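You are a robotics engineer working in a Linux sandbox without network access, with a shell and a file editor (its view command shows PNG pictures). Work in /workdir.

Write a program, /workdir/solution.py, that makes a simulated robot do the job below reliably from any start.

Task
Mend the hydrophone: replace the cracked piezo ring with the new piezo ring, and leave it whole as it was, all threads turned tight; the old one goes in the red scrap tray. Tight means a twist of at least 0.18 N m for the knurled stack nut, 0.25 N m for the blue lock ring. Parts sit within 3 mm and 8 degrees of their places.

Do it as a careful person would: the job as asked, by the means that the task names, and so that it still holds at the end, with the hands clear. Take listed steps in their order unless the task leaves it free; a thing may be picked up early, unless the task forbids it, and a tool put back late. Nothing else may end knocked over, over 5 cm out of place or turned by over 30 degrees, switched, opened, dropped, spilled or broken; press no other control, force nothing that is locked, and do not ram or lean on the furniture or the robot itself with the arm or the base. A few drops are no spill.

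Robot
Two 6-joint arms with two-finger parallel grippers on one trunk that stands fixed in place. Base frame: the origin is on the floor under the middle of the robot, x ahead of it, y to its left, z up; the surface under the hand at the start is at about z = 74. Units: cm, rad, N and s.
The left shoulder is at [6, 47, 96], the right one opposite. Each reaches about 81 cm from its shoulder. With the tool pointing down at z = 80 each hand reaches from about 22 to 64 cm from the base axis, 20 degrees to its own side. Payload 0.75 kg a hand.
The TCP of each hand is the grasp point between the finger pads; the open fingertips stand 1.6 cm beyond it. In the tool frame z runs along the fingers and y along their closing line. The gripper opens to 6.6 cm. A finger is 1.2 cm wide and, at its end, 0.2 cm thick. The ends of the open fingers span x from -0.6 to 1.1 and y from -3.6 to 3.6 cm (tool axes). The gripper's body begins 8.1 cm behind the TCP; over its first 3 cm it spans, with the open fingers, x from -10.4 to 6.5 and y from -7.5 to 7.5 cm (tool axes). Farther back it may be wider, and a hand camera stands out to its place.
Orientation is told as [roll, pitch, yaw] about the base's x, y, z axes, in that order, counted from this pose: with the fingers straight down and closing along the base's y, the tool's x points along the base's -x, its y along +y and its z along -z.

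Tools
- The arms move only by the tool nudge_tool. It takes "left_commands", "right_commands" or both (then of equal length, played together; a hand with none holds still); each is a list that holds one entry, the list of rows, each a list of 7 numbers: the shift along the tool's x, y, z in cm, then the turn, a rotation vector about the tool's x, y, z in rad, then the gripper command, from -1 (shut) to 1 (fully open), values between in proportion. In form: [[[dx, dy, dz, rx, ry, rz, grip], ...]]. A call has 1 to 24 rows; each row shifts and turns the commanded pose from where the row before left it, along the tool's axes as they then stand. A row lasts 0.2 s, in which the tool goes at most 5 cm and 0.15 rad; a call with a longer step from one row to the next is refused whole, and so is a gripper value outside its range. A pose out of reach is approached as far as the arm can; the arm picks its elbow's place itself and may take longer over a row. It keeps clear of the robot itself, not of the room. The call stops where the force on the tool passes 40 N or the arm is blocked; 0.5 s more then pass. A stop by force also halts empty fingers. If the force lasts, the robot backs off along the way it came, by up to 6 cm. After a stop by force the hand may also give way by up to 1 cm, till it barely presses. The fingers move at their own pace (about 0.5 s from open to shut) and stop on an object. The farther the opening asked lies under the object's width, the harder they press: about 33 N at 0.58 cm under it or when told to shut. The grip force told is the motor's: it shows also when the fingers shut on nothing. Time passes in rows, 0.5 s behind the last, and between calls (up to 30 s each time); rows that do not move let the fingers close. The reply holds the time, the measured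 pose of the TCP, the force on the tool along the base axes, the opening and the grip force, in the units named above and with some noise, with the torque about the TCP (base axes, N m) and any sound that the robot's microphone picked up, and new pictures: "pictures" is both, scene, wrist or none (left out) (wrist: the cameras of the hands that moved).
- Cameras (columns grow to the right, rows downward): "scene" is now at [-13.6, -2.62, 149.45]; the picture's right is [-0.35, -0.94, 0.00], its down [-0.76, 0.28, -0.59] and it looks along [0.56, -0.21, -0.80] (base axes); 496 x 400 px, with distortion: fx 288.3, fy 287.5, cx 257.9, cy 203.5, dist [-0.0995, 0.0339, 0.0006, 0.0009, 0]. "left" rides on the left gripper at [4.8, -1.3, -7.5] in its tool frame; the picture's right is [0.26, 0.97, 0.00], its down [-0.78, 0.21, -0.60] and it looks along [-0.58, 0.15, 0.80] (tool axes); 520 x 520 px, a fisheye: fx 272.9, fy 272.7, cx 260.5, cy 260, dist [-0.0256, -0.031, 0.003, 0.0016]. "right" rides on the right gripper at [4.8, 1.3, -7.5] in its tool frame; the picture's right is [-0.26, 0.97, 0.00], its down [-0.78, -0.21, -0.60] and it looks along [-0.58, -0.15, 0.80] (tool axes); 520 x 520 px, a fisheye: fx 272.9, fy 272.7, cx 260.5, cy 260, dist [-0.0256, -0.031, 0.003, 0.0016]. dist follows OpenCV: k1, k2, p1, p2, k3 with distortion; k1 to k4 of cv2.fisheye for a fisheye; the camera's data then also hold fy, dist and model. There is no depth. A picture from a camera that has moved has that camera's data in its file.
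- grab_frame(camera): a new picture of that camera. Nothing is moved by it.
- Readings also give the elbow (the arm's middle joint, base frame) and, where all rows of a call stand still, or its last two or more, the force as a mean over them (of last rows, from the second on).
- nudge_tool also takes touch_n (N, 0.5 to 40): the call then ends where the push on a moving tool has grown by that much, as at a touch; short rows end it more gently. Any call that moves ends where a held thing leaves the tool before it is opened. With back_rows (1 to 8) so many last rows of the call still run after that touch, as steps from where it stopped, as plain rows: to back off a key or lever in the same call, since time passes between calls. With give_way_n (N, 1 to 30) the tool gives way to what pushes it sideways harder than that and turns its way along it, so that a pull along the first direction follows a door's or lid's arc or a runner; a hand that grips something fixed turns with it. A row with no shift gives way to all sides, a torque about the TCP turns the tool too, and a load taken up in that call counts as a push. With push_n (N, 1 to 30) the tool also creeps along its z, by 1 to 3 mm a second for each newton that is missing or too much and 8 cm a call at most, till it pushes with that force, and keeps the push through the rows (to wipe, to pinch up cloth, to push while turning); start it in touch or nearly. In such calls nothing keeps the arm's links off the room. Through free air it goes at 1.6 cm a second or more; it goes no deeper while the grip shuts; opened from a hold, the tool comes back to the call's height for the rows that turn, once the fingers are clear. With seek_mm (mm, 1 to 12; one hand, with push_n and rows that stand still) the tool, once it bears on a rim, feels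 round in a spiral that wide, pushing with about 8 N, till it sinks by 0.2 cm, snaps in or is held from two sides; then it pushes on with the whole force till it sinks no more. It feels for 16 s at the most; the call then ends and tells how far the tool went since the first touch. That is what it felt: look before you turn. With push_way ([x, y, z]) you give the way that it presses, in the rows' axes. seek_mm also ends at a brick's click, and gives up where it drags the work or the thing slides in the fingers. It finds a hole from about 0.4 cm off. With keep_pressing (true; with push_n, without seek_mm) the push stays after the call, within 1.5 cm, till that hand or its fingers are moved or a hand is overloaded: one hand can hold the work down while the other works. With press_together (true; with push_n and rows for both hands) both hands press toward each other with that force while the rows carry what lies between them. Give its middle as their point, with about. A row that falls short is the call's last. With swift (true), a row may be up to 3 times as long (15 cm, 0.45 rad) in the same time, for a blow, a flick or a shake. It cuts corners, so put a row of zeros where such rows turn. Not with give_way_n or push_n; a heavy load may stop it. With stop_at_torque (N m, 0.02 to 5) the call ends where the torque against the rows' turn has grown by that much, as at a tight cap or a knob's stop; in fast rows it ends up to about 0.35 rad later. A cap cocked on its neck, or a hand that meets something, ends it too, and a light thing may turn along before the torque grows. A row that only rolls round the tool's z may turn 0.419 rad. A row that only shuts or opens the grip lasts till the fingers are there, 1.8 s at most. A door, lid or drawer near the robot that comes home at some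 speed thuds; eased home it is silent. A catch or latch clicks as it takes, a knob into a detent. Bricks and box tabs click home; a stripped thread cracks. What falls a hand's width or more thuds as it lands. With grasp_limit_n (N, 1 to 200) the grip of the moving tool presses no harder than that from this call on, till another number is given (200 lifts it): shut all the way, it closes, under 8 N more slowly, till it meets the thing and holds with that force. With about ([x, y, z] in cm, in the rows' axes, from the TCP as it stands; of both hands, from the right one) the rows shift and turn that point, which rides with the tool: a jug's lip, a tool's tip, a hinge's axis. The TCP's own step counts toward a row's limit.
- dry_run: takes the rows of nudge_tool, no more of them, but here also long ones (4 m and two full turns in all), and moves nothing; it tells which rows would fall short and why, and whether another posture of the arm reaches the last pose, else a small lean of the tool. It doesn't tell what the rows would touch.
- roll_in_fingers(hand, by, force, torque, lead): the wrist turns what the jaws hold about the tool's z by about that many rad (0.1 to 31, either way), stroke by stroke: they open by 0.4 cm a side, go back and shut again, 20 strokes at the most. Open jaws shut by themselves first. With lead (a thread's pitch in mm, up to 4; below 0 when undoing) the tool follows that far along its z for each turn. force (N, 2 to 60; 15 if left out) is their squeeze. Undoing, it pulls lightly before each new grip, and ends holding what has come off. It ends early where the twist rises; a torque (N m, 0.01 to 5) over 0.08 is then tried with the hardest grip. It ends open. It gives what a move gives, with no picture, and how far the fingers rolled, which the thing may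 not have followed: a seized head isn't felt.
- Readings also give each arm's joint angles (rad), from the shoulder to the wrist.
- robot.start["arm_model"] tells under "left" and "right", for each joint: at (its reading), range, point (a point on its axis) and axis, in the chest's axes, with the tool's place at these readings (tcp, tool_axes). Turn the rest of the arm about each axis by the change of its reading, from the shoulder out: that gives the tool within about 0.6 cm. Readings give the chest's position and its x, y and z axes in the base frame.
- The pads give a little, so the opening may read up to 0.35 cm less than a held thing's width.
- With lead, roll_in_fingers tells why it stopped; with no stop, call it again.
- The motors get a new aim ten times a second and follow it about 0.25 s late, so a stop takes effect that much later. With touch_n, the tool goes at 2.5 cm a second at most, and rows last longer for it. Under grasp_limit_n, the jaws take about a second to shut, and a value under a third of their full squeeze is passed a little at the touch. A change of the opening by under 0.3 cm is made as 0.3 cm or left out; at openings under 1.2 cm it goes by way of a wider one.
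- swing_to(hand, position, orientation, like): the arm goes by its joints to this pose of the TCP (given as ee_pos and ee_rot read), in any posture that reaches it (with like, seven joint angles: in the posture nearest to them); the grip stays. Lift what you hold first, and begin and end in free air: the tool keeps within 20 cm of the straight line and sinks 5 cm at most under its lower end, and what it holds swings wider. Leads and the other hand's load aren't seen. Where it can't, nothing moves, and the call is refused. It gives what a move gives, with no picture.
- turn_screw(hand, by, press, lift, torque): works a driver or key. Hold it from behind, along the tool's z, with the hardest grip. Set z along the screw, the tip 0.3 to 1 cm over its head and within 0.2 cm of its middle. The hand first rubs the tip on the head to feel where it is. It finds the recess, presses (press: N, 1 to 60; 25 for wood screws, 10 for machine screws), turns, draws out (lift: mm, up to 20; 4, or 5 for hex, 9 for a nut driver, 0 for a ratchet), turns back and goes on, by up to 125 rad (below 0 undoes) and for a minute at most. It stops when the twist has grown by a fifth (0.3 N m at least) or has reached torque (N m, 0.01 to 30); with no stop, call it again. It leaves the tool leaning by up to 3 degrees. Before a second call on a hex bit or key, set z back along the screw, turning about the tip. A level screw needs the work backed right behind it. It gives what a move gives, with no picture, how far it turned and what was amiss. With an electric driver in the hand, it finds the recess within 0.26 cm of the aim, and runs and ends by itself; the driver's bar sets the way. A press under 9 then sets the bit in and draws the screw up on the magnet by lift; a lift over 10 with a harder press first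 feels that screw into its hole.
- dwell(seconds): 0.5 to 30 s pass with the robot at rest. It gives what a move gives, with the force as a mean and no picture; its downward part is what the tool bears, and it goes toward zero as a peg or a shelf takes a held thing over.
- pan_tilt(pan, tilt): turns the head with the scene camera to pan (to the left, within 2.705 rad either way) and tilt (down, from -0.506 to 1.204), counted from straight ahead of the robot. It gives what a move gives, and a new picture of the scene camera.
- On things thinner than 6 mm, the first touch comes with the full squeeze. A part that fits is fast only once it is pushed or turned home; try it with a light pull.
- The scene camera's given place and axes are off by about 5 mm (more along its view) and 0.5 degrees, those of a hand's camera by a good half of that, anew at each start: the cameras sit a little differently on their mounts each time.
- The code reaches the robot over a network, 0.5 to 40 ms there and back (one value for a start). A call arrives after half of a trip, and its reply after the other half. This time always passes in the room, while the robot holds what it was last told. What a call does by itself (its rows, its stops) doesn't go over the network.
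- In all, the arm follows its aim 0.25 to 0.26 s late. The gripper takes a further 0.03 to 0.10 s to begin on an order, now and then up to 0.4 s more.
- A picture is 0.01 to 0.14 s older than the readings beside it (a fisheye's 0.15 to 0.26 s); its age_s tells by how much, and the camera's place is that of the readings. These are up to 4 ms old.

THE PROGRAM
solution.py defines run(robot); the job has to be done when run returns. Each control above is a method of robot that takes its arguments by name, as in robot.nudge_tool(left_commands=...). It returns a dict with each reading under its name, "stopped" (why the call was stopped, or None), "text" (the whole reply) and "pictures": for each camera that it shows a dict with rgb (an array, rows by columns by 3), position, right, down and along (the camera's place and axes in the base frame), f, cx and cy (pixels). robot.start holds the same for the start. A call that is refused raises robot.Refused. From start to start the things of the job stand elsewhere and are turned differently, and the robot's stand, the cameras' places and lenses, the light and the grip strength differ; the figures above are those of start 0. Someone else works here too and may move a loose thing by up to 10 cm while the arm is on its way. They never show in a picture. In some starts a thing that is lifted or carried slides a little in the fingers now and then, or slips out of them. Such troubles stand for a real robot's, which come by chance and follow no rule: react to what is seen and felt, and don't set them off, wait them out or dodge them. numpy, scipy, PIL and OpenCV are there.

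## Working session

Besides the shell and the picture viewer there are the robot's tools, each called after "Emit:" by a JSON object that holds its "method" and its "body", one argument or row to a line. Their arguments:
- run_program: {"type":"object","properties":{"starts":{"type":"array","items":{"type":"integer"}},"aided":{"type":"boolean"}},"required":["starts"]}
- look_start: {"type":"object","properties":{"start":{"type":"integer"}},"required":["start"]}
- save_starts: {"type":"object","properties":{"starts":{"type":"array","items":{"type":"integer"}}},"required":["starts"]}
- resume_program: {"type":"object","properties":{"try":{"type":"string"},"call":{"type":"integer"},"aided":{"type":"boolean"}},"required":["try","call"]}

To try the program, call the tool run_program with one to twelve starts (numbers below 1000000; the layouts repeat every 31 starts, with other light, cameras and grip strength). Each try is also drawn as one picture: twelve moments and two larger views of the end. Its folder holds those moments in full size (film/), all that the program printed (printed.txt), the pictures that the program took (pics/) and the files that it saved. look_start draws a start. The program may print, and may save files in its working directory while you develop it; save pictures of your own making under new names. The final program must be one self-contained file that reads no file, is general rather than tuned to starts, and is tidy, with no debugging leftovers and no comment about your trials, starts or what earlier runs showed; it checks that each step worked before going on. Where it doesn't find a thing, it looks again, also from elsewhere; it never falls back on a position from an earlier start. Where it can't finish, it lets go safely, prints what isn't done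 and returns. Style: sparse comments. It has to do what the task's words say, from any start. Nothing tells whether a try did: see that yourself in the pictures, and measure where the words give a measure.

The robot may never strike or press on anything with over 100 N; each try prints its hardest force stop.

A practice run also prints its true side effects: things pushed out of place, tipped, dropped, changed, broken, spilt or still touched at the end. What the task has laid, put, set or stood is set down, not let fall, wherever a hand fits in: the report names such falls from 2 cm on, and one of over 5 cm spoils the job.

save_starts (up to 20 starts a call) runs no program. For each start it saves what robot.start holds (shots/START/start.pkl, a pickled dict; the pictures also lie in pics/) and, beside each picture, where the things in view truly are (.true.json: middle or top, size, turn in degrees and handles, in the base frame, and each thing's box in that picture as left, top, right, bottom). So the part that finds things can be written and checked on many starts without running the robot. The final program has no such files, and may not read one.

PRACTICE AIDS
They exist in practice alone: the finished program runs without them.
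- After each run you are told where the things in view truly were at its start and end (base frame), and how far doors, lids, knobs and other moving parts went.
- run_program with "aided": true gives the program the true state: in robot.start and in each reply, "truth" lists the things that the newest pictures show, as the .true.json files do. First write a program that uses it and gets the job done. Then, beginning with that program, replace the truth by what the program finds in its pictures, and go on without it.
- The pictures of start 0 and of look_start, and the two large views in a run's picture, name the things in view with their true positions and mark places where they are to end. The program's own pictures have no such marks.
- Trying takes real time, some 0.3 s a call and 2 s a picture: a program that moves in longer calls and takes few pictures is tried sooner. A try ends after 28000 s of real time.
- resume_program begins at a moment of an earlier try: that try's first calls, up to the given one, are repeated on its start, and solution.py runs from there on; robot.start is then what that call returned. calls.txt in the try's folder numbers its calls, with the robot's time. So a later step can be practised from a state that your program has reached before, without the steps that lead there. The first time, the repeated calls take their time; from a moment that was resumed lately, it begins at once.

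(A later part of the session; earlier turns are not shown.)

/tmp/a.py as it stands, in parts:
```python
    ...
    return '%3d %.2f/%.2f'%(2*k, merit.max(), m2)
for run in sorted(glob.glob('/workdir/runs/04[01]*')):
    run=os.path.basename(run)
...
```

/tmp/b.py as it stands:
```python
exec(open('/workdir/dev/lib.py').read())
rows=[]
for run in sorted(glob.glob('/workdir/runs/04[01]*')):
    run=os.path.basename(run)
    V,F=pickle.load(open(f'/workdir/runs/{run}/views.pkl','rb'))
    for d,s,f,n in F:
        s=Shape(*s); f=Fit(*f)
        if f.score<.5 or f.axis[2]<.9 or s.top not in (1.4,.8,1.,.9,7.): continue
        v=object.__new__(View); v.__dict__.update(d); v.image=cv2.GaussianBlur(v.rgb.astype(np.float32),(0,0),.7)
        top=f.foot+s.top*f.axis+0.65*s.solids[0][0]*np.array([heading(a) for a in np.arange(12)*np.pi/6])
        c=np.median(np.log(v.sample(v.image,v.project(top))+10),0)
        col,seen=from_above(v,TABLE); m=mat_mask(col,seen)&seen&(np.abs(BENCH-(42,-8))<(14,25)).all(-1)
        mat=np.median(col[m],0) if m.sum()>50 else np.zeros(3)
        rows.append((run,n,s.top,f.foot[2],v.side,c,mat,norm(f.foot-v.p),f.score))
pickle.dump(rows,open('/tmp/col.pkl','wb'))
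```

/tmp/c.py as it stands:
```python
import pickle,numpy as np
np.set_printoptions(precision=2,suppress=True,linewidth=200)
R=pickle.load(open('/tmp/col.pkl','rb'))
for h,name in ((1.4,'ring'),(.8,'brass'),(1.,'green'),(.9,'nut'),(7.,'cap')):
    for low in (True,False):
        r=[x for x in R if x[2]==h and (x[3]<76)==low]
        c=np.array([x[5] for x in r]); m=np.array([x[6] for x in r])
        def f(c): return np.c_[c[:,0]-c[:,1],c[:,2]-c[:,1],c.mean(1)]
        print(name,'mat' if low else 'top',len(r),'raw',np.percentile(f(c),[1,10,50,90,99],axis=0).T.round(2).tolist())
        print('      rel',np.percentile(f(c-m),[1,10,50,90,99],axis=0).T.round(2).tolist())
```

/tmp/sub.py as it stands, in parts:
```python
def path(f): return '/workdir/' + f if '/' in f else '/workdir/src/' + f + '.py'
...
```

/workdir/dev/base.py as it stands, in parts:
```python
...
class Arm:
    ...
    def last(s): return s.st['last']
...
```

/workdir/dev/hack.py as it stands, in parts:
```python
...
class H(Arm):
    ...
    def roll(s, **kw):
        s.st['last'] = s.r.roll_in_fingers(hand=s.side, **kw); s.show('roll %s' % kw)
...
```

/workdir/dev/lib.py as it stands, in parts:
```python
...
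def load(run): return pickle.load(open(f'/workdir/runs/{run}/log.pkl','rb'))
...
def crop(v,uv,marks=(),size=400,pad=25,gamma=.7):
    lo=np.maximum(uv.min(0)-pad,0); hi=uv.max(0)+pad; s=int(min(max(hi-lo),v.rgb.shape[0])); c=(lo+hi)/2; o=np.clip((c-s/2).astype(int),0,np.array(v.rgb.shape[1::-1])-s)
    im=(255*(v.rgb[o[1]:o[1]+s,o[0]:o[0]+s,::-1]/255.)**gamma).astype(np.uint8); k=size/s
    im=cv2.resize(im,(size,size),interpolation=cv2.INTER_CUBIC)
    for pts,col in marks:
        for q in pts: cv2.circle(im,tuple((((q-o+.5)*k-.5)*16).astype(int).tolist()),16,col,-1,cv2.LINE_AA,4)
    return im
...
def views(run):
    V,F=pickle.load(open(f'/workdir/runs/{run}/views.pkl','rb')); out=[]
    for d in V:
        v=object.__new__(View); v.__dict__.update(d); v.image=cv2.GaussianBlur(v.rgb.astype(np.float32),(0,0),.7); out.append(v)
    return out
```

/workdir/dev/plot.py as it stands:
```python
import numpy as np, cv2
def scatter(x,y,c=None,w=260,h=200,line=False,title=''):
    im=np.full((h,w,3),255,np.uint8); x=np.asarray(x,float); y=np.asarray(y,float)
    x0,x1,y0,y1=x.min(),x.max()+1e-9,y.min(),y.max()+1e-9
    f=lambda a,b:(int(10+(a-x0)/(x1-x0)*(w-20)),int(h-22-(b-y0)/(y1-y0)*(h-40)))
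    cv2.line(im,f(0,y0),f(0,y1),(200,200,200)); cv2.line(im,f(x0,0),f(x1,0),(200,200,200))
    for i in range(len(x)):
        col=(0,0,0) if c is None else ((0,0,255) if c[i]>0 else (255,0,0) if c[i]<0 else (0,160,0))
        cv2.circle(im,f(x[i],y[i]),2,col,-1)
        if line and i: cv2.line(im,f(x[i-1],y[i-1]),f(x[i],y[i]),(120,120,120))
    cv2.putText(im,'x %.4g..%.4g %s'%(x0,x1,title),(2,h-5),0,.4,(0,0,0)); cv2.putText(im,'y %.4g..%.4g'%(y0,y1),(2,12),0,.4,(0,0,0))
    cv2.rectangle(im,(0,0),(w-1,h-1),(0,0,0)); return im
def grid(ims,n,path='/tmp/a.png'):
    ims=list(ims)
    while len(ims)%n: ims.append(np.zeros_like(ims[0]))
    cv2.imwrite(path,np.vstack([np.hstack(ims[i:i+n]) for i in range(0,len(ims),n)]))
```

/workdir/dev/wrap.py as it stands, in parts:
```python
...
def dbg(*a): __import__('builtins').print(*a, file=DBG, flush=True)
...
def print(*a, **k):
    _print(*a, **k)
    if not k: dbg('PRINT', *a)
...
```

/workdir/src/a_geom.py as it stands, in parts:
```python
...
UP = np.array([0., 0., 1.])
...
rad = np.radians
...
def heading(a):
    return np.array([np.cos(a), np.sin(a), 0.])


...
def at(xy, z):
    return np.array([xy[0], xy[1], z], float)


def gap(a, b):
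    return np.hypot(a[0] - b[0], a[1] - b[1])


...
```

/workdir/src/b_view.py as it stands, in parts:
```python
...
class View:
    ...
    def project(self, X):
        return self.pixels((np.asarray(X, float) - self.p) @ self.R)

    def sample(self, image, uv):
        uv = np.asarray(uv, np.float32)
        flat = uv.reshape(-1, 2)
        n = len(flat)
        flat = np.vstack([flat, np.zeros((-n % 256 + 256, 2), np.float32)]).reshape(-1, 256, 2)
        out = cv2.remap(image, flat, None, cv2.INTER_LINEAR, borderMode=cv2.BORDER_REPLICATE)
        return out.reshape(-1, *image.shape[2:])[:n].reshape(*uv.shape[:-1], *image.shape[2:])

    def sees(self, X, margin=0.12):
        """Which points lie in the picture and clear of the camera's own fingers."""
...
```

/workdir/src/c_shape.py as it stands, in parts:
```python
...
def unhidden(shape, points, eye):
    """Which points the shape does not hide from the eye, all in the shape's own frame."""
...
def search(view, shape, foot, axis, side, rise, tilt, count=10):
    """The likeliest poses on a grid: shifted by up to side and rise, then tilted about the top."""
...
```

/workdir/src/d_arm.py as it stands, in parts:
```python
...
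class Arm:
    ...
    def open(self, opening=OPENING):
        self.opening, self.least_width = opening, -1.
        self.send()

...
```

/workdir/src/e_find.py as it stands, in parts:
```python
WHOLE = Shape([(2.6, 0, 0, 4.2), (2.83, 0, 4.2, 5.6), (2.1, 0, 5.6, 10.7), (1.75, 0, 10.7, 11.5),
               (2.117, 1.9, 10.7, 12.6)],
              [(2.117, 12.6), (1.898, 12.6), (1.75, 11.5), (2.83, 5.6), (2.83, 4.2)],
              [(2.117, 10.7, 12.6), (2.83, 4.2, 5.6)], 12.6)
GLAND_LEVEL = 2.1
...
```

```bash
cd /workdir; df -h . | tail -1; sed -i "s#glob.glob('/workdir/runs/04\[01\]\*')#map(os.path.dirname,glob.glob('/workdir/runs/0[34][0189]*/views.pkl'))#" /tmp/a.py /tmp/b.py; python /tmp/a.py 2>&1 | tail -22 & python /tmp/b.py; wait; python /tmp/c.py
```

```text
/dev/vda        252G  9.9G   72G  13% /
039_start5 6  68 0.40/0.02 |  68 0.40/0.02    gland 64 body [40.7, -4.9, 79.5] y-32 t0
039_start8 6 298 0.52/0.01 | 298 0.51/0.01    gland 298 body [45.5, -10.3, 79.5] y-156 t0
040_start1 6   6 0.85/0.04 |   6 0.85/0.04    gland 6 body [45.3, -8.1, 79.5] y-86 t0
040_start14 6  28 0.54/0.01 |  28 0.54/0.01    gland 28 body [38.3, -3.4, 79.5] y-64 t0
040_start16 6 326 0.66/0.03 | 326 0.66/0.03    gland 324 body [39.9, -4.9, 79.5] y-127 t0
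040_start18 6 318 0.64/0.01 | 318 0.64/0.01    gland 318 body [41.9, -12.9, 79.5] y-134 t0
040_start19 6 322 0.62/0.03 | 322 0.62/0.03    gland 322 body [36.6, -15.1, 79.5] y-129 t0
040_start33 6  54 0.41/0.01 |  54 0.38/0.01    gland 54 body [45.3, -8.2, 79.5] y-34 t0
040_start42 6  12 0.61/0.00 |  12 0.56/0.00    gland 12 body [36.7, 1.5, 79.5] y-79 t0
040_start44 6  86 0.59/0.01 |  86 0.59/0.01    gland 86 body [40.4, -12.9, 79.5] y-6 t0
040_start48 6 298 0.59/0.03 | 298 0.59/0.03    gland 298 body [37.7, -15.0, 79.5] y-152 t0
040_start5 6  64 0.63/0.04 |  64 0.63/0.04    gland 64 body [40.6, -4.8, 79.5] y-32 t0
041_start1 6   6 0.82/0.04 |   6 0.82/0.04    gland 6 body [45.2, -8.3, 79.5] y-86 t0
041_start34 6 336 0.66/0.04 | 336 0.66/0.04    gland 336 body [42.0, -13.1, 79.5] y-115 t0
041_start35 10 342 0.10/0.01 | 342 0.10/0.01    gland None body [34.6, -1.3, 79.5] y-101 t0
041_start36 6  62 0.62/0.03 |  62 0.62/0.03    gland 62 body [40.8, -4.8, 79.5] y-32 t0
041_start37 10  66 0.52/0.02 |  66 0.52/0.02    gland 68 body [36.8, 0.8, 79.5] y-27 t0
041_start38 10 322 0.65/0.00 | 322 0.63/0.00    gland 322 body [37.0, -5.9, 79.5] y-128 t0
041_start40 6  44 0.56/0.04 |  44 0.56/0.04    gland 44 body [35.5, -14.8, 79.5] y-52 t0
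041_start41 6  46 0.52/0.01 |  46 0.50/0.01    gland 46 body [36.8, -9.2, 79.5] y-45 t0
041_start45 6  28 0.63/0.01 |  28 0.63/0.01    gland 28 body [38.3, -3.4, 79.5] y-64 t0
041_start8 6 296 0.54/0.01 | 296 0.53/0.01    gland 296 body [45.5, -10.4, 79.5] y-156 t0
ring mat 609 raw [[-0.68, -0.04, -0.0, 0.08, 0.16], [-0.31, -0.23, -0.0, 0.02, 0.05], [4.7, 5.17, 5.52, 5.58, 5.58]]
      rel [[-0.36, 0.25, 0.3, 0.39, 0.43], [-0.56, -0.48, -0.26, -0.2, -0.1], [-0.36, -0.0, 0.34, 0.52, 0.74]]
ring top 212 raw [[-0.12, -0.07, -0.01, 0.08, 0.12], [-0.3, -0.21, -0.0, 0.03, 0.05], [4.81, 5.06, 5.44, 5.58, 5.58]]
      rel [[0.22, 0.24, 0.28, 0.39, 0.41], [-0.51, -0.47, -0.26, -0.23, -0.16], [-0.0, 0.13, 0.33, 0.59, 0.72]]
brass mat 106 raw [[-0.08, -0.06, -0.0, 0.14, 0.19], [-0.87, -0.78, -0.06, 0.04, 0.07], [4.78, 5.11, 5.45, 5.58, 5.58]]
      rel [[-0.06, 0.12, 0.31, 0.44, 0.51], [-1.1, -1.05, -0.3, -0.03, 0.02], [-0.34, 0.02, 0.21, 3.24, 5.58]]
brass top 104 raw [[-0.0, 0.01, 0.14, 0.2, 0.26], [-0.9, -0.84, -0.73, -0.46, -0.0], [4.4, 4.55, 5.13, 5.37, 5.58]]
      rel [[0.25, 0.31, 0.45, 0.5, 0.54], [-1.12, -1.1, -0.99, -0.7, -0.22], [-0.64, -0.45, 0.1, 0.32, 0.44]]
green mat 107 raw [[-1.03, -0.85, -0.65, -0.11, 0.0], [-0.62, -0.51, -0.38, 0.01, 0.09], [4.51, 4.81, 5.09, 5.46, 5.58]]
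      rel [[-0.68, -0.56, -0.36, 0.23, 0.34], [-0.81, -0.76, -0.63, -0.22, -0.06], [-0.78, -0.3, -0.05, 0.27, 0.44]]
green top 113 raw [[-1.06, -0.98, -0.81, -0.04, -0.03], [-0.57, -0.54, -0.46, 0.04, 0.05], [4.22, 4.49, 4.92, 5.21, 5.39]]
      rel [[-0.75, -0.64, -0.51, 0.27, 0.28], [-0.82, -0.8, -0.73, -0.23, -0.22], [-0.6, -0.51, -0.13, 0.03, 0.1]]
nut mat 122 raw [[-0.1, -0.07, -0.03, 0.0, 0.03], [-0.04, -0.01, 0.0, 0.06, 0.09], [4.78, 5.2, 5.51, 5.58, 5.58]]
      rel [[0.2, 0.24, 0.28, 0.32, 0.36], [-0.29, -0.27, -0.23, -0.19, -0.07], [-0.36, 0.05, 0.32, 0.52, 0.75]]
nut top 171 raw [[-0.14, -0.08, -0.04, 0.0, 0.03], [-0.04, -0.01, 0.03, 0.08, 0.12], [4.87, 5.02, 5.33, 5.57, 5.58]]
      rel [[0.21, 0.23, 0.26, 0.29, 0.33], [-0.26, -0.24, -0.22, -0.18, -0.13], [-0.37, -0.01, 0.26, 0.42, 0.62]]
cap mat 169 raw [[-0.25, -0.15, -0.06, -0.01, 0.05], [-0.02, 0.0, 0.05, 0.11, 0.18], [2.4, 4.34, 4.71, 5.24, 5.55]]
      rel [[0.06, 0.21, 0.25, 0.29, 0.35], [-0.28, -0.24, -0.2, -0.14, -0.03], [-2.49, -0.69, -0.42, 0.07, 0.64]]
cap top 127 raw [[-0.16, -0.12, -0.06, -0.02, 0.05], [-0.01, 0.01, 0.06, 0.11, 0.13], [3.97, 4.21, 4.58, 4.86, 5.02]]
      rel [[0.2, 0.21, 0.24, 0.26, 0.27], [-0.25, -0.23, -0.19, -0.17, -0.12], [-1.06, -0.82, -0.51, -0.31, -0.24]]
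```

```bash
cd /workdir; cat > /tmp/a.py <<'E'
exec(open('/workdir/dev/lib.py').read())
V=[v for v in views('041_start35') if 24<v.n<50]
F=pickle.load(open('/workdir/runs/041_start35/views.pkl','rb'))[1]
vs={n:d for d,s,f,n in F if 24<n<50}
foot=np.array([33.53,-0.91,74.]); ims=[]
for n,d in vs.items():
    v=object.__new__(View); v.__dict__.update(d); v.image=cv2.GaussianBlur(v.rgb.astype(np.float32),(0,0),.7)
    X=foot+2.1*UP+np.array([r*heading(a) for r in (3.3,3.6,3.9) for a in rad([349-16,349,349+16])])
    seen=v.sees(X)&unhidden(WHOLE,X-foot,v.p-foot)
    ims.append(crop(v,v.project(X),[(v.project(X)[seen],(0,255,0))],260,22))
grid(ims,5)
E
python /tmp/a.py
```

```text
(no output)
```

View /tmp/a.png

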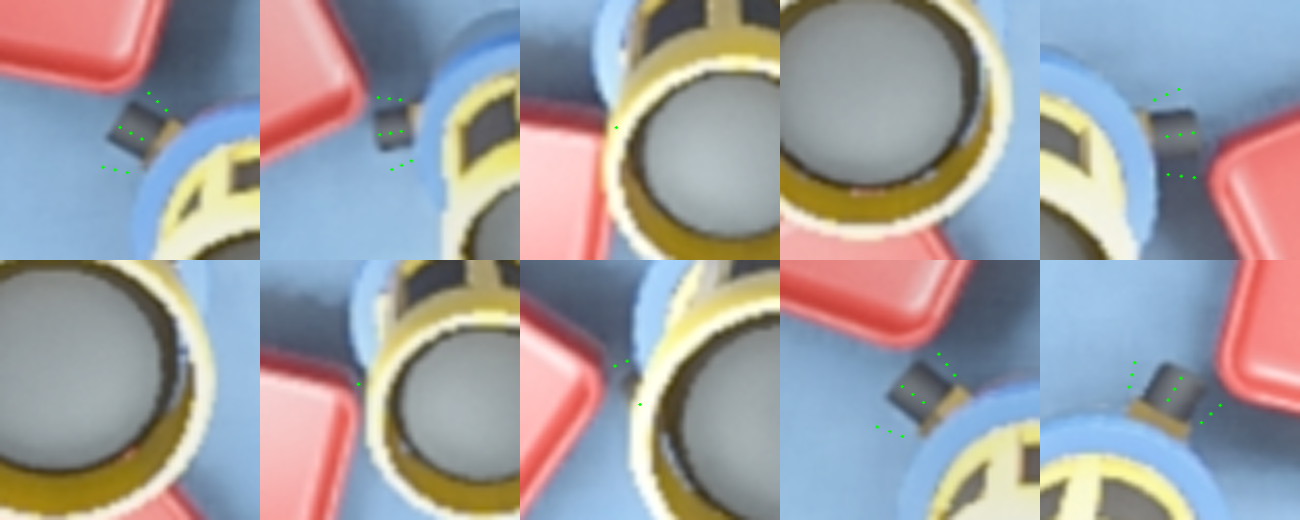

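```bash
cd /workdir; cat > /tmp/a.py <<'E'
exec(open('/workdir/dev/lib.py').read())
import re
def gl(views, foot, k):
    angles = np.arange(180) * np.pi / 90
    X = foot + GLAND_LEVEL * UP + np.array([[r * heading(a) for r in (3.3, 3.6, 3.9)] for a in angles])
    merit, count = np.zeros(180), np.zeros(180)
    for view in views:
        seen = (view.sees(X) & unhidden(WHOLE, (X - foot).reshape(-1, 3), view.p - foot).reshape(180, 3)).all(1)
        c = np.log(view.sample(view.image, view.project(X)) + 10).mean(1)
        light = c[:,2] if k is None else c.max(1) + k*np.ptp(c,axis=1)
        seen = seen & np.roll(seen, 8) & np.roll(seen, -8)
        merit += seen * (np.minimum(np.roll(light, 8), np.roll(light, -8)) - light)
        count += seen
    merit = np.convolve(np.tile(merit / np.maximum(count, 1), 3), np.hanning(11) / 5, 'same')[180:360]
    k=merit.argmax(); m2=np.roll(merit,-k)[15:-15].max()
    return 2*k, merit.max(), m2
def mk(d):
    v=object.__new__(View); v.__dict__.update(d); v.image=cv2.GaussianBlur(v.rgb.astype(np.float32),(0,0),.7); return v
rows=[]
for run in sorted(map(os.path.dirname,glob.glob('/workdir/runs/0[34][0189]*/views.pkl'))):
    run=os.path.basename(run)
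    V,F=pickle.load(open(f'/workdir/runs/{run}/views.pkl','rb'))
    L=open(f'/workdir/runs/{run}/dbg.txt').read().split('\n')
    for i,l in enumerate(L):
        if not l.startswith('   gland'): continue
        m=re.search(r'y(-?\d+) t',l)
        if not m: continue
        true=int(m.group(1))+92
        foot=at(np.array(re.search(r'\[(.*?)\]',L[i-1]).group(1).split(),float),74)
        ns=[]
        for l in L[i-(2 if 'joints' in L[i-1] else 1)::-1]:
            if 'fit #' not in l: break
            ns.append(int(re.search(r'#(\d+)',l).group(1)))
            if 'joints' not in L[i-1]: break
        out=[mk(d) for d in {n:d for d,s,f,n in F if n in ns}.values()]
        if not out: continue
        r=[gl(out,foot,k) for k in (None,1,2)]
        rows.append((len(out)>1,[((a-true+180)%360-180,b,c) for a,b,c in r]))
        if r[0][1]<.3 or any(abs(x[0])>6 for x in rows[-1][1]): print(run,len(out),np.round(rows[-1][1],2).tolist())
for multi in (True,False):
    A=np.array([r for m,r in rows if m==multi]); ok=np.abs(A[:,0,0])<12
    print(multi,len(A),ok.sum()); print('peak',np.percentile(A[ok,:,1],[0,5,50],axis=0).T); print('2nd',np.percentile(A[:,:,2],[50,95,100],axis=0).T); print('err',A[ok,:,0].mean(0),A[ok,:,0].std(0))
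E
python /tmp/a.py
```

```text
038_start4 10 [[-7.0, 0.42, 0.01], [-7.0, 0.71, -0.02], [-7.0, 1.0, -0.04]]
039_start16 6 [[-15.0, 0.55, 0.0], [-15.0, 0.81, 0.02], [-15.0, 1.06, 0.04]]
039_start17 6 [[-14.0, 0.49, 0.04], [-12.0, 0.74, 0.06], [-12.0, 1.01, 0.07]]
039_start5 6 [[8.0, 0.4, 0.02], [6.0, 0.59, 0.02], [6.0, 0.78, 0.03]]
040_start16 1 [[-178.0, 0.04, 0.01], [-174.0, 0.05, 0.01], [-172.0, 0.05, 0.02]]
040_start16 1 [[-166.0, 0.04, 0.0], [-164.0, 0.03, 0.0], [-162.0, 0.03, 0.0]]
041_start34 1 [[4.0, 0.29, 0.06], [2.0, 0.5, 0.08], [0.0, 0.75, 0.09]]
041_start35 10 [[-9.0, 0.1, 0.01], [-7.0, 0.32, 0.02], [-5.0, 0.57, 0.03]]
True 73 71
peak [[0.105 0.42  0.579]
 [0.323 0.742 0.914]
 [0.572 1.039 1.265]]
2nd [[0.012 0.041 0.047]
 [0.019 0.055 0.056]
 [0.029 0.072 0.076]]
err [ 0.127 -0.155 -0.352] [2.727 2.16  2.042]
False 173 171
peak [[0.292 0.373 0.491]
 [0.498 0.646 0.799]
 [0.745 0.944 1.127]]
2nd [[0.009 0.044 0.067]
 [0.014 0.058 0.098]
 [0.028 0.078 0.138]]
err [-0.246 -0.889 -1.088] [2.673 1.83  1.678]
```

```bash
cd /workdir; cat > /tmp/a.py <<'E'
exec(open('/workdir/dev/lib.py').read())
runs=sorted(map(os.path.dirname,glob.glob('/workdir/runs/0[34][01789]*/log.pkl')))
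runs=[r for r in runs if os.path.basename(r)[:3]>='037']
print(len(runs))
for run in runs:
    run=os.path.basename(run); L=load(run); last={}; touched={}
    for i,(n,k,r) in enumerate(L):
        for side in ('left','right'):
            if side+'_ee_pos' in r:
                p=np.array(r[side+'_ee_pos'])
                for name,(j,c) in last.items():
                    if gap(p,c)<5 and p[2]<c[2]+7 and r[side+'_grip_width']<6: touched[name]=True
        seen={}
        for t in r.get('truth',[]):
            if 'centre' in t: seen.setdefault(t['name'],[]).append(np.array(t['centre']))
        for name,cs in seen.items():
            cs=[c for c in cs if c[2]<78.5]
            if len(cs)!=1: continue
            c=cs[0]
            if name in last and not touched.get(name) and gap(c,last[name][1])>1.5 and name!='piezo ring': print(run,name,last[name][0],i,last[name][1],c)
            if name in last and not touched.get(name) and 1.5<gap(c,last[name][1])<11 and name=='piezo ring': print('  ?',run,name,last[name][0],i,last[name][1],c)
            last[name]=(i,c); touched[name]=False
E
python /tmp/a.py 2>&1 | cut -c1-150 | tail -70
```

```text
041_start36 pink piezo washer 232 244 [ 36.1 -46.   74.4] [ 43.1 -46.   74.4]
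041_start36 microphone foot 243 252 [ 43.7 -35.4  76.4] [ 36.1 -37.8  76.4]
041_start36 pink piezo washer 248 252 [ 43.1 -46.   74.4] [ 36.1 -46.   74.4]
041_start36 pink piezo washer 253 275 [ 36.1 -46.   74.4] [ 43.1 -46.   74.4]
041_start36 pink piezo washer 279 299 [ 43.1 -46.   74.4] [ 36.1 -46.   74.4]
041_start36 microphone foot 301 305 [ 36.1 -37.8  76.4] [ 43.7 -35.4  76.4]
041_start36 microphone foot 312 321 [ 43.7 -35.4  76.4] [ 36.1 -37.8  76.4]
041_start36 microphone foot 345 350 [ 36.1 -37.8  76.4] [ 43.7 -35.4  76.4]
041_start36 microphone foot 357 366 [ 43.7 -35.4  76.4] [ 36.1 -37.8  76.4]
041_start36 microphone foot 366 387 [ 36.1 -37.8  76.4] [ 43.7 -35.4  76.4]
041_start36 microphone foot 413 417 [ 43.7 -35.4  76.4] [ 36.1 -37.8  76.4]
041_start36 microphone foot 417 422 [ 36.1 -37.8  76.4] [ 43.7 -35.4  76.4]
041_start36 microphone foot 451 520 [ 43.7 -35.4  76.4] [ 36.1 -37.8  76.4]
041_start36 brass electrode 715 716 [ 33.  -14.4  75.3] [ 31.5 -13.8  75.3]
041_start36 microphone foot 521 716 [ 36.1 -37.8  76.4] [ 36.8 -14.6  76.4]
041_start37 pink piezo washer 151 156 [ 45.1 -46.1  74.4] [ 31.1 -46.1  74.4]
041_start37 pink piezo washer 156 157 [ 31.1 -46.1  74.4] [ 45.1 -46.1  74.4]
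041_start37 pink piezo washer 170 194 [ 45.1 -46.1  74.4] [ 38.1 -46.1  74.4]
041_start37 pink piezo washer 194 197 [ 38.1 -46.1  74.4] [ 31.1 -46.1  74.4]
041_start37 pink piezo washer 202 252 [ 31.1 -46.1  74.4] [ 38.1 -46.1  74.4]
041_start37 pink piezo washer 276 295 [ 38.1 -46.1  74.4] [ 31.1 -46.1  74.4]
041_start37 pink piezo washer 298 311 [ 31.1 -46.1  74.4] [ 38.1 -46.1  74.4]
041_start37 pink piezo washer 311 336 [ 38.1 -46.1  74.4] [ 31.1 -46.1  74.4]
041_start37 pink piezo washer 342 354 [ 31.1 -46.1  74.4] [ 38.1 -46.1  74.4]
041_start37 microphone foot 202 454 [ 31.1 -37.9  76.4] [ 45.1 -37.9  76.4]
041_start37 pink piezo washer 354 560 [ 38.1 -46.1  74.4] [ 31.1 -46.1  74.4]
041_start37 cracked piezo ring 578 579 [ 31.4 -11.1  74.7] [50.6 12.6 76.6]
041_start40 pink piezo washer 26 32 [ 38.1 -51.1  74.4] [ 31.1 -51.1  74.4]
041_start40 pink piezo washer 33 43 [ 31.1 -51.1  74.4] [ 38.1 -51.1  74.4]
  ? 041_start40 piezo ring 78 79 [ 54.3 -10.1  74.7] [ 47.4 -13.7  76. ]
041_start40 pink piezo washer 142 148 [ 38.1 -51.1  74.4] [ 31.1 -51.1  74.4]
041_start40 pink piezo washer 150 182 [ 31.1 -51.1  74.4] [ 45.1 -51.1  74.4]
041_start40 pink piezo washer 195 196 [ 45.1 -51.1  74.4] [ 38.1 -51.1  74.4]
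041_start40 pink piezo washer 196 197 [ 38.1 -51.1  74.4] [ 45.1 -51.1  74.4]
041_start40 pink piezo washer 299 383 [ 45.1 -51.1  74.4] [ 31.1 -51.1  74.4]
041_start40 pink piezo washer 387 411 [ 31.1 -51.1  74.4] [ 38.1 -51.1  74.4]
041_start40 pink piezo washer 430 432 [ 38.1 -51.1  74.4] [ 31.1 -51.1  74.4]
041_start40 pink piezo washer 433 434 [ 31.1 -51.1  74.4] [ 38.1 -51.1  74.4]
041_start40 pink piezo washer 453 474 [ 38.1 -51.1  74.4] [ 31.1 -51.1  74.4]
041_start40 cracked piezo ring 484 485 [ 48.9 -21.2  74.7] [28.7 -0.5 75.9]
041_start40 cracked piezo ring 496 497 [29.6 -0.1 74.7] [43.2 13.2 76.5]
041_start41 pink piezo washer 23 269 [ 45.1 -46.   74.4] [ 38.1 -46.   74.4]
041_start41 pink piezo washer 354 362 [ 38.1 -46.   74.4] [ 45.1 -46.   74.4]
041_start41 pink piezo washer 366 392 [ 45.1 -46.   74.4] [ 31.1 -46.   74.4]
041_start41 pink piezo washer 396 404 [ 31.1 -46.   74.4] [ 38.1 -46.   74.4]
041_start41 pink piezo washer 408 416 [ 38.1 -46.   74.4] [ 31.1 -46.   74.4]
041_start41 pink piezo washer 425 438 [ 31.1 -46.   74.4] [ 38.1 -46.   74.4]
041_start41 pink piezo washer 442 454 [ 38.1 -46.   74.4] [ 31.1 -46.   74.4]
041_start41 cracked piezo ring 455 456 [ 34.4 -22.3  74.7] [ 34.2 -29.7  74.7]
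041_start41 pink piezo washer 458 468 [ 31.1 -46.   74.4] [ 45.1 -46.   74.4]
041_start41 pink piezo washer 472 483 [ 45.1 -46.   74.4] [ 38.1 -46.   74.4]
041_start41 pink piezo washer 487 561 [ 38.1 -46.   74.4] [ 45.1 -46.   74.4]
041_start41 pink piezo washer 565 573 [ 45.1 -46.   74.4] [ 38.1 -46.   74.4]
041_start41 pink piezo washer 645 652 [ 38.1 -46.   74.4] [ 31.1 -46.   74.4]
041_start41 cracked piezo ring 661 662 [ 34.2 -29.7  74.7] [46.   0.  76.4]
  ? 041_start45 piezo ring 72 73 [ 56.4 -12.9  74.7] [52.6 -7.7 74.7]
041_start45 pink piezo washer 193 263 [ 31.1 -51.   74.4] [ 38.1 -51.   74.4]
041_start45 pink piezo washer 265 290 [ 38.1 -51.   74.4] [ 45.1 -51.   74.4]
041_start45 pink piezo washer 295 329 [ 45.1 -51.   74.4] [ 38.1 -51.   74.4]
041_start45 pink piezo washer 335 526 [ 38.1 -51.   74.4] [ 31.1 -51.   74.4]
041_start45 pink piezo washer 526 530 [ 31.1 -51.   74.4] [ 45.1 -51.   74.4]
041_start45 cracked piezo ring 537 538 [ 46.8 -18.6  74.7] [53.2  2.4 76.3]
041_start8 pink piezo washer 187 286 [ 31.1 -56.   74.4] [ 45.1 -56.   74.4]
041_start8 pink piezo washer 288 296 [ 45.1 -56.   74.4] [ 38.1 -56.   74.4]
041_start8 pink piezo washer 296 303 [ 38.1 -56.   74.4] [ 31.1 -56.   74.4]
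041_start8 pink piezo washer 306 331 [ 31.1 -56.   74.4] [ 45.1 -56.   74.4]
041_start8 microphone foot 417 465 [ 45.1 -47.8  76.4] [ 38.1 -47.8  76.4]
041_start8 microphone foot 466 492 [ 38.1 -47.8  76.4] [ 31.1 -47.8  76.4]
041_start8 pink piezo washer 336 581 [ 45.1 -56.   74.4] [ 31.1 -56.   74.4]
041_start8 cracked piezo ring 591 593 [ 36.9 -32.2  74.7] [38.4  7.  76.3]
```

```bash
cd /workdir; sed -i "s/if 'centre' in t: seen/if 'centre' in t and 'pink' not in t['name'] and 'microphone' not in t['name']: seen/" /tmp/a.py; sed -i "s/last\[name\]=(i,c); touched\[name\]=False/last[name]=(i,c); touched[name]=any(gap(r[s+'_ee_pos'],c)<5 and r[s+'_ee_pos'][2]<c[2]+7 and r[s+'_grip_width']<6 for s in ('left','right') if s+'_ee_pos' in r)/" /tmp/a.py; python /tmp/a.py 2>&1 | grep -i "ring\|nut\|insul\|electr\|cap\|cage\|tray\|^[0-9]*$" | cut -c1-150 | tail -50
```

```text
46
  ? 038_start13 piezo ring 52 53 [45.8  4.6 74.7] [48.9  3.6 74.7]
038_start7 blue lock ring 420 421 [ 47.7 -19.7  74.7] [42.5 -9.8 74.7]
039_start43 blue lock ring 154 155 [ 48.  -13.9  74.7] [ 46.5 -12.4  74.7]
039_start46 blue lock ring 205 206 [48.  22.1 74.7] [46.9 20.4 74.7]
040_start1 blue lock ring 495 496 [ 49.7 -18.3  74.7] [ 47.8 -20.5  76.1]
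  ? 040_start18 piezo ring 72 73 [43.4 -1.6 74.7] [39.4 -0.5 74.7]
040_start19 black hydrophone cap 290 291 [ 47.3 -30.9  77.5] [ 51.4 -33.8  77.5]
041_start34 green insulator 233 234 [ 59.6 -21.1  76. ] [ 67.3 -25.2  75.3]
041_start34 blue lock ring 288 289 [ 48.  -19.5  74.7] [ 32.  -27.6  76.3]
041_start35 red scrap tray 23 24 [42.4 -5.7 75.2] [42.4 -7.6 75.2]
041_start41 cracked piezo ring 455 456 [ 34.4 -22.3  74.7] [ 34.2 -29.7  74.7]
```

```bash
cd /workdir; awk '/#22[5-9]|#23[0-9]|#24[0-9]|#25[0-9]|#26[0-9]|PRINT|strays/' runs/041_start34/dbg.txt | cut -c1-200 | sed -n 1,75p; cat > /tmp/a.py <<'E'
exec(open('/workdir/dev/lib.py').read())
L=load('041_start34')
for i in range(222,290):
    for t in L[i][2].get('truth',[]):
        if 'insul' in t['name'] : print(i,t['centre'],t['tilt'],end=' | ')
E
python /tmp/a.py
```

```text
   strays [ 66.75 -20.5   74.  ]
   strays [ 67.5 -20.5  74. ]
PRINT FALL BACK stack nut
PRINT Trying again: the right hand lost its load at [ 41.3 -12.8  94.9].
PRINT on_top stack nut True
== off4 done #225 t=434 real 1064 calls 1019 body [40.7, -12.0, 79.5] y-1 t0
     fit #227 h1.0 [ 41.52 -12.76  82.92] tilt [ 0.1 -1. ] s 0.68
     settle #228 True [0.02 0.1  0.13] bias [-0.12  0.04  0.1 ]
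     settle #229 True [-0.15  0.04  0.05] bias [-0.07  0.03  0.08]
   grip #230 r [ 41.36 -12.8   83.5 ] yaw 88 F [-1.5, 0.1, 0.9] T [0.05, 0.02, 0.0] w 2.68
     shift #231 to [ 41.36 -12.8   84.8 ] off [-0.05  0.05 -0.04] F [-0.3, 0.0, -3.7] insulator [40.7, -12.7, 84.9] y-1 t1  y-2 t0
     shift #232 to [ 41.51 -12.81  86.29] off [ 0.07 -0.21  0.01] F [-0.8, -0.9, -4.5] insulator [40.9, -13.0, 86.4] y-2 t1  y-2 t0
PRINT FALL BACK green insulator
   !! #233 None thud
     shift #234 to [ 41.58 -13.04  94.32] off [-0.07  0.04 -0.15] F [-0.3, -1.5, -4.1]   y-2 t0
PRINT Trying again: the right hand lost its load at [ 41.5 -13.   94.3].
     settle #239 True [ 0.14  0.08 -0.04] bias [-0.11 -0.    0.09]
     settle #240 True [ 0.06 -0.05 -0.11] bias [-0.13  0.02  0.13]
   GRIP FAILED #241 r [ 41.48 -12.85  83.58] yaw 88 F [-1.3, -1.1, 1.5] T [0.06, -0.1, 0.02] w 0.52
PRINT on_top green insulator False
   strays [61.5  14.75 74.  ] [ 30.5 -10.5  74. ] [ 29.75 -17.    74.  ] [30.5  8.5 74. ]
     fit #245 h1.0 [35.75 -6.   74.  ] tilt [0. 0.] s 0.00
     fit #245 h1.0 [ 30.5 -10.5  74. ] tilt [0. 0.] s 0.00
     fit #245 h1.0 [ 29.75 -17.    74.  ] tilt [0. 0.] s 0.00
     fit #245 h1.0 [ 55.25 -14.75  74.  ] tilt [0. 0.] s 0.00
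     fit #245 h1.0 [ 30.5  -23.25  74.  ] tilt [0. 0.] s 0.00
     fit #245 h1.0 [30.5 -2.5 74. ] tilt [0. 0.] s 0.00
     fit #245 h1.0 [ 37.75 -33.5   74.  ] tilt [0. 0.] s 0.00
     fit #247 h1.0 [35.75 -6.   74.  ] tilt [0. 0.] s 0.00
     fit #247 h1.0 [35.75 -6.   74.  ] tilt [0. 0.] s 0.00
     fit #249 h1.0 [ 30.5 -10.5  74. ] tilt [0. 0.] s 0.00
     fit #249 h1.0 [ 30.5 -10.5  74. ] tilt [0. 0.] s 0.00
     fit #251 h1.0 [ 29.75 -17.    74.  ] tilt [0. 0.] s 0.00
     fit #251 h1.0 [ 29.75 -17.    74.  ] tilt [0. 0.] s 0.00
     fit #245 h1.0 [ 46.1  -12.84  74.  ] tilt [0. 0.] s 0.00
     fit #245 h1.0 [ 45.23 -10.13  74.  ] tilt [0. 0.] s 0.00
     fit #245 h1.0 [42.93 -8.46 74.  ] tilt [0. 0.] s 0.00
     fit #245 h1.0 [40.08 -8.46 74.  ] tilt [0. 0.] s 0.00
     fit #245 h1.0 [ 37.78 -10.13  74.  ] tilt [0. 0.] s 0.00
     fit #245 h1.0 [ 36.9  -12.84  74.  ] tilt [0. 0.] s 0.00
     fit #245 h1.0 [ 39.66 -13.5   73.74] tilt [-0.1  0.1] s 0.37
     fit #245 h1.0 [ 40.08 -17.21  74.  ] tilt [0. 0.] s 0.00
     fit #245 h1.0 [ 42.93 -17.21  74.  ] tilt [0. 0.] s 0.00
     fit #245 h1.0 [ 45.23 -15.54  74.  ] tilt [0. 0.] s 0.00
     shift #255 to [41.44 -5.82 78.92] off [-0.08  0.01 -0.06] F [7.4, -8.2, -4.4] None  y-2 t0
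   strays [ 41.25 -23.5   74.  ] [ 30.5 -10.5  74. ] [61.75 14.75 74.  ] [30.5   5.75 74.  ]
     fit #258 h1.0 [ 38.5  -11.75  74.  ] tilt [0. 0.] s 0.00
     fit #258 h1.0 [ 41.25 -23.5   74.  ] tilt [0. 0.] s 0.00
     fit #258 h1.0 [ 30.5 -10.5  74. ] tilt [0. 0.] s 0.00
     fit #258 h1.0 [30.5 -2.5 74. ] tilt [0. 0.] s 0.00
     fit #258 h1.0 [ 30.5 -24.   74. ] tilt [0. 0.] s 0.00
     fit #258 h1.0 [ 37.5  -33.75  74.  ] tilt [0. 0.] s 0.00
     fit #258 h1.0 [30.5   5.75 74.  ] tilt [0. 0.] s 0.00
     fit #258 h1.0 [30.5  8.  74. ] tilt [0. 0.] s 0.00
     fit #260 h1.0 [ 38.5  -11.75  74.  ] tilt [0. 0.] s 0.00
     fit #260 h1.0 [ 38.5  -11.75  74.  ] tilt [0. 0.] s 0.00
     fit #262 h1.0 [ 41.25 -23.5   74.  ] tilt [0. 0.] s 0.00
     fit #262 h1.0 [ 42.65 -21.92  75.4 ] tilt SIDE -70 s 0.53
PRINT seek green insulator [ 42.65 -21.92  75.4 ] [ 0.33 -0.94  0.  ] 0.53 [([67.3, -25.2, 75.3], 90, 153.0)]
PRINT lay_flat False [ 42.82 -22.39  75.4 ]
     fit #264 h7.0 [ 43.45 -24.62  74.01] tilt [-0.4  0.2] s 0.82
     fit #264 h1.4 [ 37.22 -36.07  73.81] tilt [0.2 0.9] s 0.78
     fit #264 h7.0 [ 43.45 -24.62  74.01] tilt [-0.4  0.2] s 0.82
     fit #264 h0.9 [ 36.02 -20.87  73.92] tilt [-0.   0.2] s 0.85
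     settle #265 True [-0.17  0.1  -0.02] bias [-0.08 -0.02  0.14]
     settle #266 True [-0.1   0.13 -0.02] bias [-0.04 -0.06  0.15]
   grip #267 r [ 43.38 -24.49  78.99] yaw 30 F [3.4, 2.1, -0.7] T [0.0, 0.04, 0.02] w 3.58
     settle #268 True [ 0.1  -0.37 -0.05] bias [-0.04 -0.06  0.15]
     shift #269 to [ 45.53 -28.74  78.69] off [ 0.01 -0.13  0.31] F [-0.4, -1.6, 9.8] cap [44.9, -28.7, 77.5] y-65 t1  y-2 t0
   strays [ 68. -25.  74.] [ 50.   -51.75  74.  ] [ 30.25 -16.25  74.  ] [ 30.5 -19.   74. ]
   strays [ 62.75 -11.    74.  ] [29.75  0.   74.  ] [30.75 -2.75 74.  ] [ 50.75 -52.    74.  ]
PRINT seek green insulator [ 48.45 -16.51  75.41] [ 0.16 -0.99  0.  ] 0.57 [([67.3, -25.2, 75.3], 90, 153.0)]
PRINT lay_flat False [ 48.53 -17.    75.4 ]
   strays [34.5  15.75 74.  ] [ 30.75 -13.    74.  ] [30.25 -8.75 74.  ] [ 37.25 -11.5   74.  ]
   strays [ 62.75 -11.    74.  ] [29.75  0.   74.  ] [30.75 -3.5  74.  ] [29.75 -8.75 74.  ]
222 [40.8, -12.8, 83.6] 0 | 223 [40.8, -12.8, 83.6] 0 | 224 [40.8, -12.8, 83.6] 0 | 225 [40.8, -12.8, 83.6] 0 | 226 [40.8, -12.8, 83.6] 0 | 227 [40.8, -12.8, 83.6] 0 | 228 [40.8, -12.8, 83.6] 0 | 229 [40.8, -12.8, 83.6] 0 | 230 [40.7, -12.8, 83.6] 0 | 231 [40.7, -12.7, 84.9] 1 | 232 [40.9, -13.0, 86.4] 1 | 233 [59.6, -21.1, 76.0] 90 | 234 [67.3, -25.2, 75.3] 90 | 235 [67.3, -25.2, 75.3] 90 | 236 [67.3, -25.2, 75.3] 90 | 237 [67.3, -25.2, 75.3] 90 | 238 [67.3, -25.2, 75.3] 90 | 239 [67.3, -25.2, 75.3] 90 | 240 [67.3, -25.2, 75.3] 90 | 241 [67.3, -25.2, 75.3] 90 | 242 [67.3, -25.2, 75.3] 90 | 243 [67.3, -25.2, 75.3] 90 | 244 [67.3, -25.2, 75.3] 90 | 245 [67.3, -25.2, 75.3] 90 | 246 [67.3, -25.2, 75.3] 90 | 247 [67.3, -25.2, 75.3] 90 | 248 [67.3, -25.2, 75.3] 90 | 249 [67.3, -25.2, 75.3] 90 | 250 [67.3, -25.2, 75.3] 90 | 251 [67.3, -25.2, 75.3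] 90 | 252 [67.3, -25.2, 75.3] 90 | 253 [67.3, -25.2, 75.3] 90 | 254 [67.3, -25.2, 75.3] 90 | 255 [67.3, -25.2, 75.3] 90 | 256 [67.3, -25.2, 75.3] 90 | 257 [67.3, -25.2, 75.3] 90 | 258 [67.3, -25.2, 75.3] 90 | 259 [67.3, -25.2, 75.3] 90 | 260 [67.3, -25.2, 75.3] 90 | 261 [67.3, -25.2, 75.3] 90 | 262 [67.3, -25.2, 75.3] 90 | 263 [67.3, -25.2, 75.3] 90 | 264 [67.3, -25.2, 75.3] 90 | 265 [67.3, -25.2, 75.3] 90 | 266 [67.3, -25.2, 75.3] 90 | 267 [67.3, -25.2, 75.3] 90 | 268 [67.3, -25.2, 75.3] 90 | 269 [67.3, -25.2, 75.3] 90 | 270 [67.3, -25.2, 75.3] 90 | 271 [67.3, -25.2, 75.3] 90 | 272 [67.3, -25.2, 75.3] 90 | 273 [67.3, -25.2, 75.3] 90 | 274 [67.3, -25.2, 75.3] 90 | 275 [67.3, -25.2, 75.3] 90 | 276 [67.3, -25.2, 75.3] 90 | 277 [67.3, -25.2, 75.3] 90 | 278 [67.3, -25.2, 75.3] 90 | 279 [67.3, -25.2, 75.3] 90 | 280 [67.3, -25.2, 75.3] 90 | 281 [67.3, -25.2, 75.3] 90 | 282 [67.3, -25.2, 75.3] 90 | 283 [67.3, -25.2, 75.3] 90 | 284 [67.3, -25.2, 75.3] 90 | 285 [67.3, -25.2, 75.3] 90 | 286 [67.3, -25.2, 75.3] 90 | 287 [67.3, -25.2, 75.3] 90 | 288 [67.3, -25.2, 75.3] 90 | 289 [67.3, -25.2, 75.3] 90 | 
```

```bash
cd /workdir; grep "PRINT\|^==" runs/041_start34/dbg.txt | cut -c1-190; ls runs/041_start34; cat runs/041_start34/printed.txt | tail -20 | cut -c1-300
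```

```text
== setup done #111 t=200 real 355 calls 314 body [40.9, -11.8, 79.5] y-3 t0
== off6 done #148 t=286 real 630 calls 589 body [41.0, -11.8, 79.5] y-2 t0
== off5 done #160 t=305 real 672 calls 630 body [40.8, -11.9, 79.5] y-2 t0
== name done #165 t=311 real 691 calls 648 body [40.8, -11.9, 79.5] y-2 t0
PRINT FALL BACK stack nut
PRINT Trying again: the right hand lost its load at [ 41.3 -12.8  94.9].
PRINT on_top stack nut True
== off4 done #225 t=434 real 1064 calls 1019 body [40.7, -12.0, 79.5] y-1 t0
PRINT FALL BACK green insulator
PRINT Trying again: the right hand lost its load at [ 41.5 -13.   94.3].
PRINT on_top green insulator False
PRINT seek green insulator [ 42.65 -21.92  75.4 ] [ 0.33 -0.94  0.  ] 0.53 [([67.3, -25.2, 75.3], 90, 153.0)]
PRINT lay_flat False [ 42.82 -22.39  75.4 ]
PRINT seek green insulator [ 48.45 -16.51  75.41] [ 0.16 -0.99  0.  ] 0.57 [([67.3, -25.2, 75.3], 90, 153.0)]
PRINT lay_flat False [ 48.53 -17.    75.4 ]
PRINT seek green insulator [ 44.67 -26.11  75.41] [ 0.28 -0.96  0.  ] 0.51 [([67.3, -25.2, 75.3], 90, 153.0)]
PRINT lay_flat False [ 44.81 -26.59  75.4 ]
PRINT seek green insulator [ 48.33 -18.25  75.41] [ 0.39 -0.92  0.  ] 0.55 [([67.3, -25.2, 75.3], 90, 153.0)]
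PRINT lay_flat False [ 48.53 -18.71  75.4 ]
PRINT seek green insulator [ 68.04 -25.64  75.31] [0.43 0.9  0.  ] 0.74 [([67.3, -25.2, 75.3], 90, 153.0)]
PRINT lay_flat True [ 68.19 -25.25  75.4 ]
PRINT seek green insulator [ 67.59 -26.44  74.  ] [0. 0. 1.] 1.0 [([66.7, -26.4, 74.5], 0, -135.0)]
== off3 done #404 t=842 real 1711 calls 1504 body [40.8, -11.9, 79.5] y-2 t0
== off2 done #431 t=887 real 1808 calls 1600 body [40.6, -12.0, 79.5] y4 t0
PRINT FALL BACK brass electrode
PRINT Trying again: the right hand lost its load at [ 41.5 -13.2  94.6].
PRINT on_top brass electrode False
PRINT seek brass electrode [ 44.69 -15.39  74.  ] [0. 0. 1.] 1.0 [([43.9, -15.3, 74.4], 0, 31.0)]
== off1 done #457 t=929 real 1894 calls 1676 body [40.7, -12.0, 79.5] y4 t0
PRINT FALL BACK lower piezo ring
PRINT Trying again: the right hand lost its load at [ 41.4 -13.   94.5].
PRINT on_top lower piezo ring True
== off0 done #487 t=980 real 1982 calls 1763 body [40.6, -12.0, 79.5] y4 t0
== on0 done #506 t=1012 real 2034 calls 1813 body [40.7, -12.1, 79.5] y4 t0
== on1 done #532 t=1059 real 2109 calls 1886 body [40.7, -12.1, 79.5] y4 t0
== on2 done #550 t=1089 real 2167 calls 1940 body [40.7, -12.1, 79.5] y4 t0
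== on3 done #590 t=1158 real 2315 calls 2086 body [40.7, -12.1, 79.5] y4 t0
== on4 done #636 t=1290 real 2640 calls 2408 body [40.5, -12.0, 79.5] y2 t0
== on5 done #661 t=1332 real 2729 calls 2495 body [40.5, -12.1, 79.5] y3 t0
== on6 done #749 t=1494 real 3247 calls 3012 body [40.5, -12.1, 79.5] y2 t0
== unhold done #754 t=1505 real 3263 calls 3027 body [40.5, -12.0, 79.5] y2 t0
== scrap done #778 t=1547 real 3312 calls 3075 body [40.5, -12.0, 79.5] y2 t0
== back done #798 t=1580 real 3373 calls 3134 body [46.7, -16.9, 79.5] y-113 t0
== home done #804 t=1586 real 3379 calls 3141 body [46.7, -16.9, 79.5] y-113 t0
calls.txt
ck_111.pkl
ck_148.pkl
ck_160.pkl
ck_165.pkl
ck_225.pkl
ck_404.pkl
ck_431.pkl
ck_457.pkl
ck_487.pkl
ck_506.pkl
ck_532.pkl
ck_550.pkl
ck_590.pkl
ck_636.pkl
ck_661.pkl
ck_749.pkl
ck_754.pkl
ck_778.pkl
ck_798.pkl
ck_804.pkl
dbg.txt
film
film.png
log.pkl
pics
printed.txt
solution.py
views.pkl
Trying again: the right hand lost its load at [ 41.3 -12.8  94.9].
Trying again: the right hand lost its load at [ 41.5 -13.   94.3].
Trying again: the right hand lost its load at [ 41.5 -13.2  94.6].
Trying again: the right hand lost its load at [ 41.4 -13.   94.5].
```

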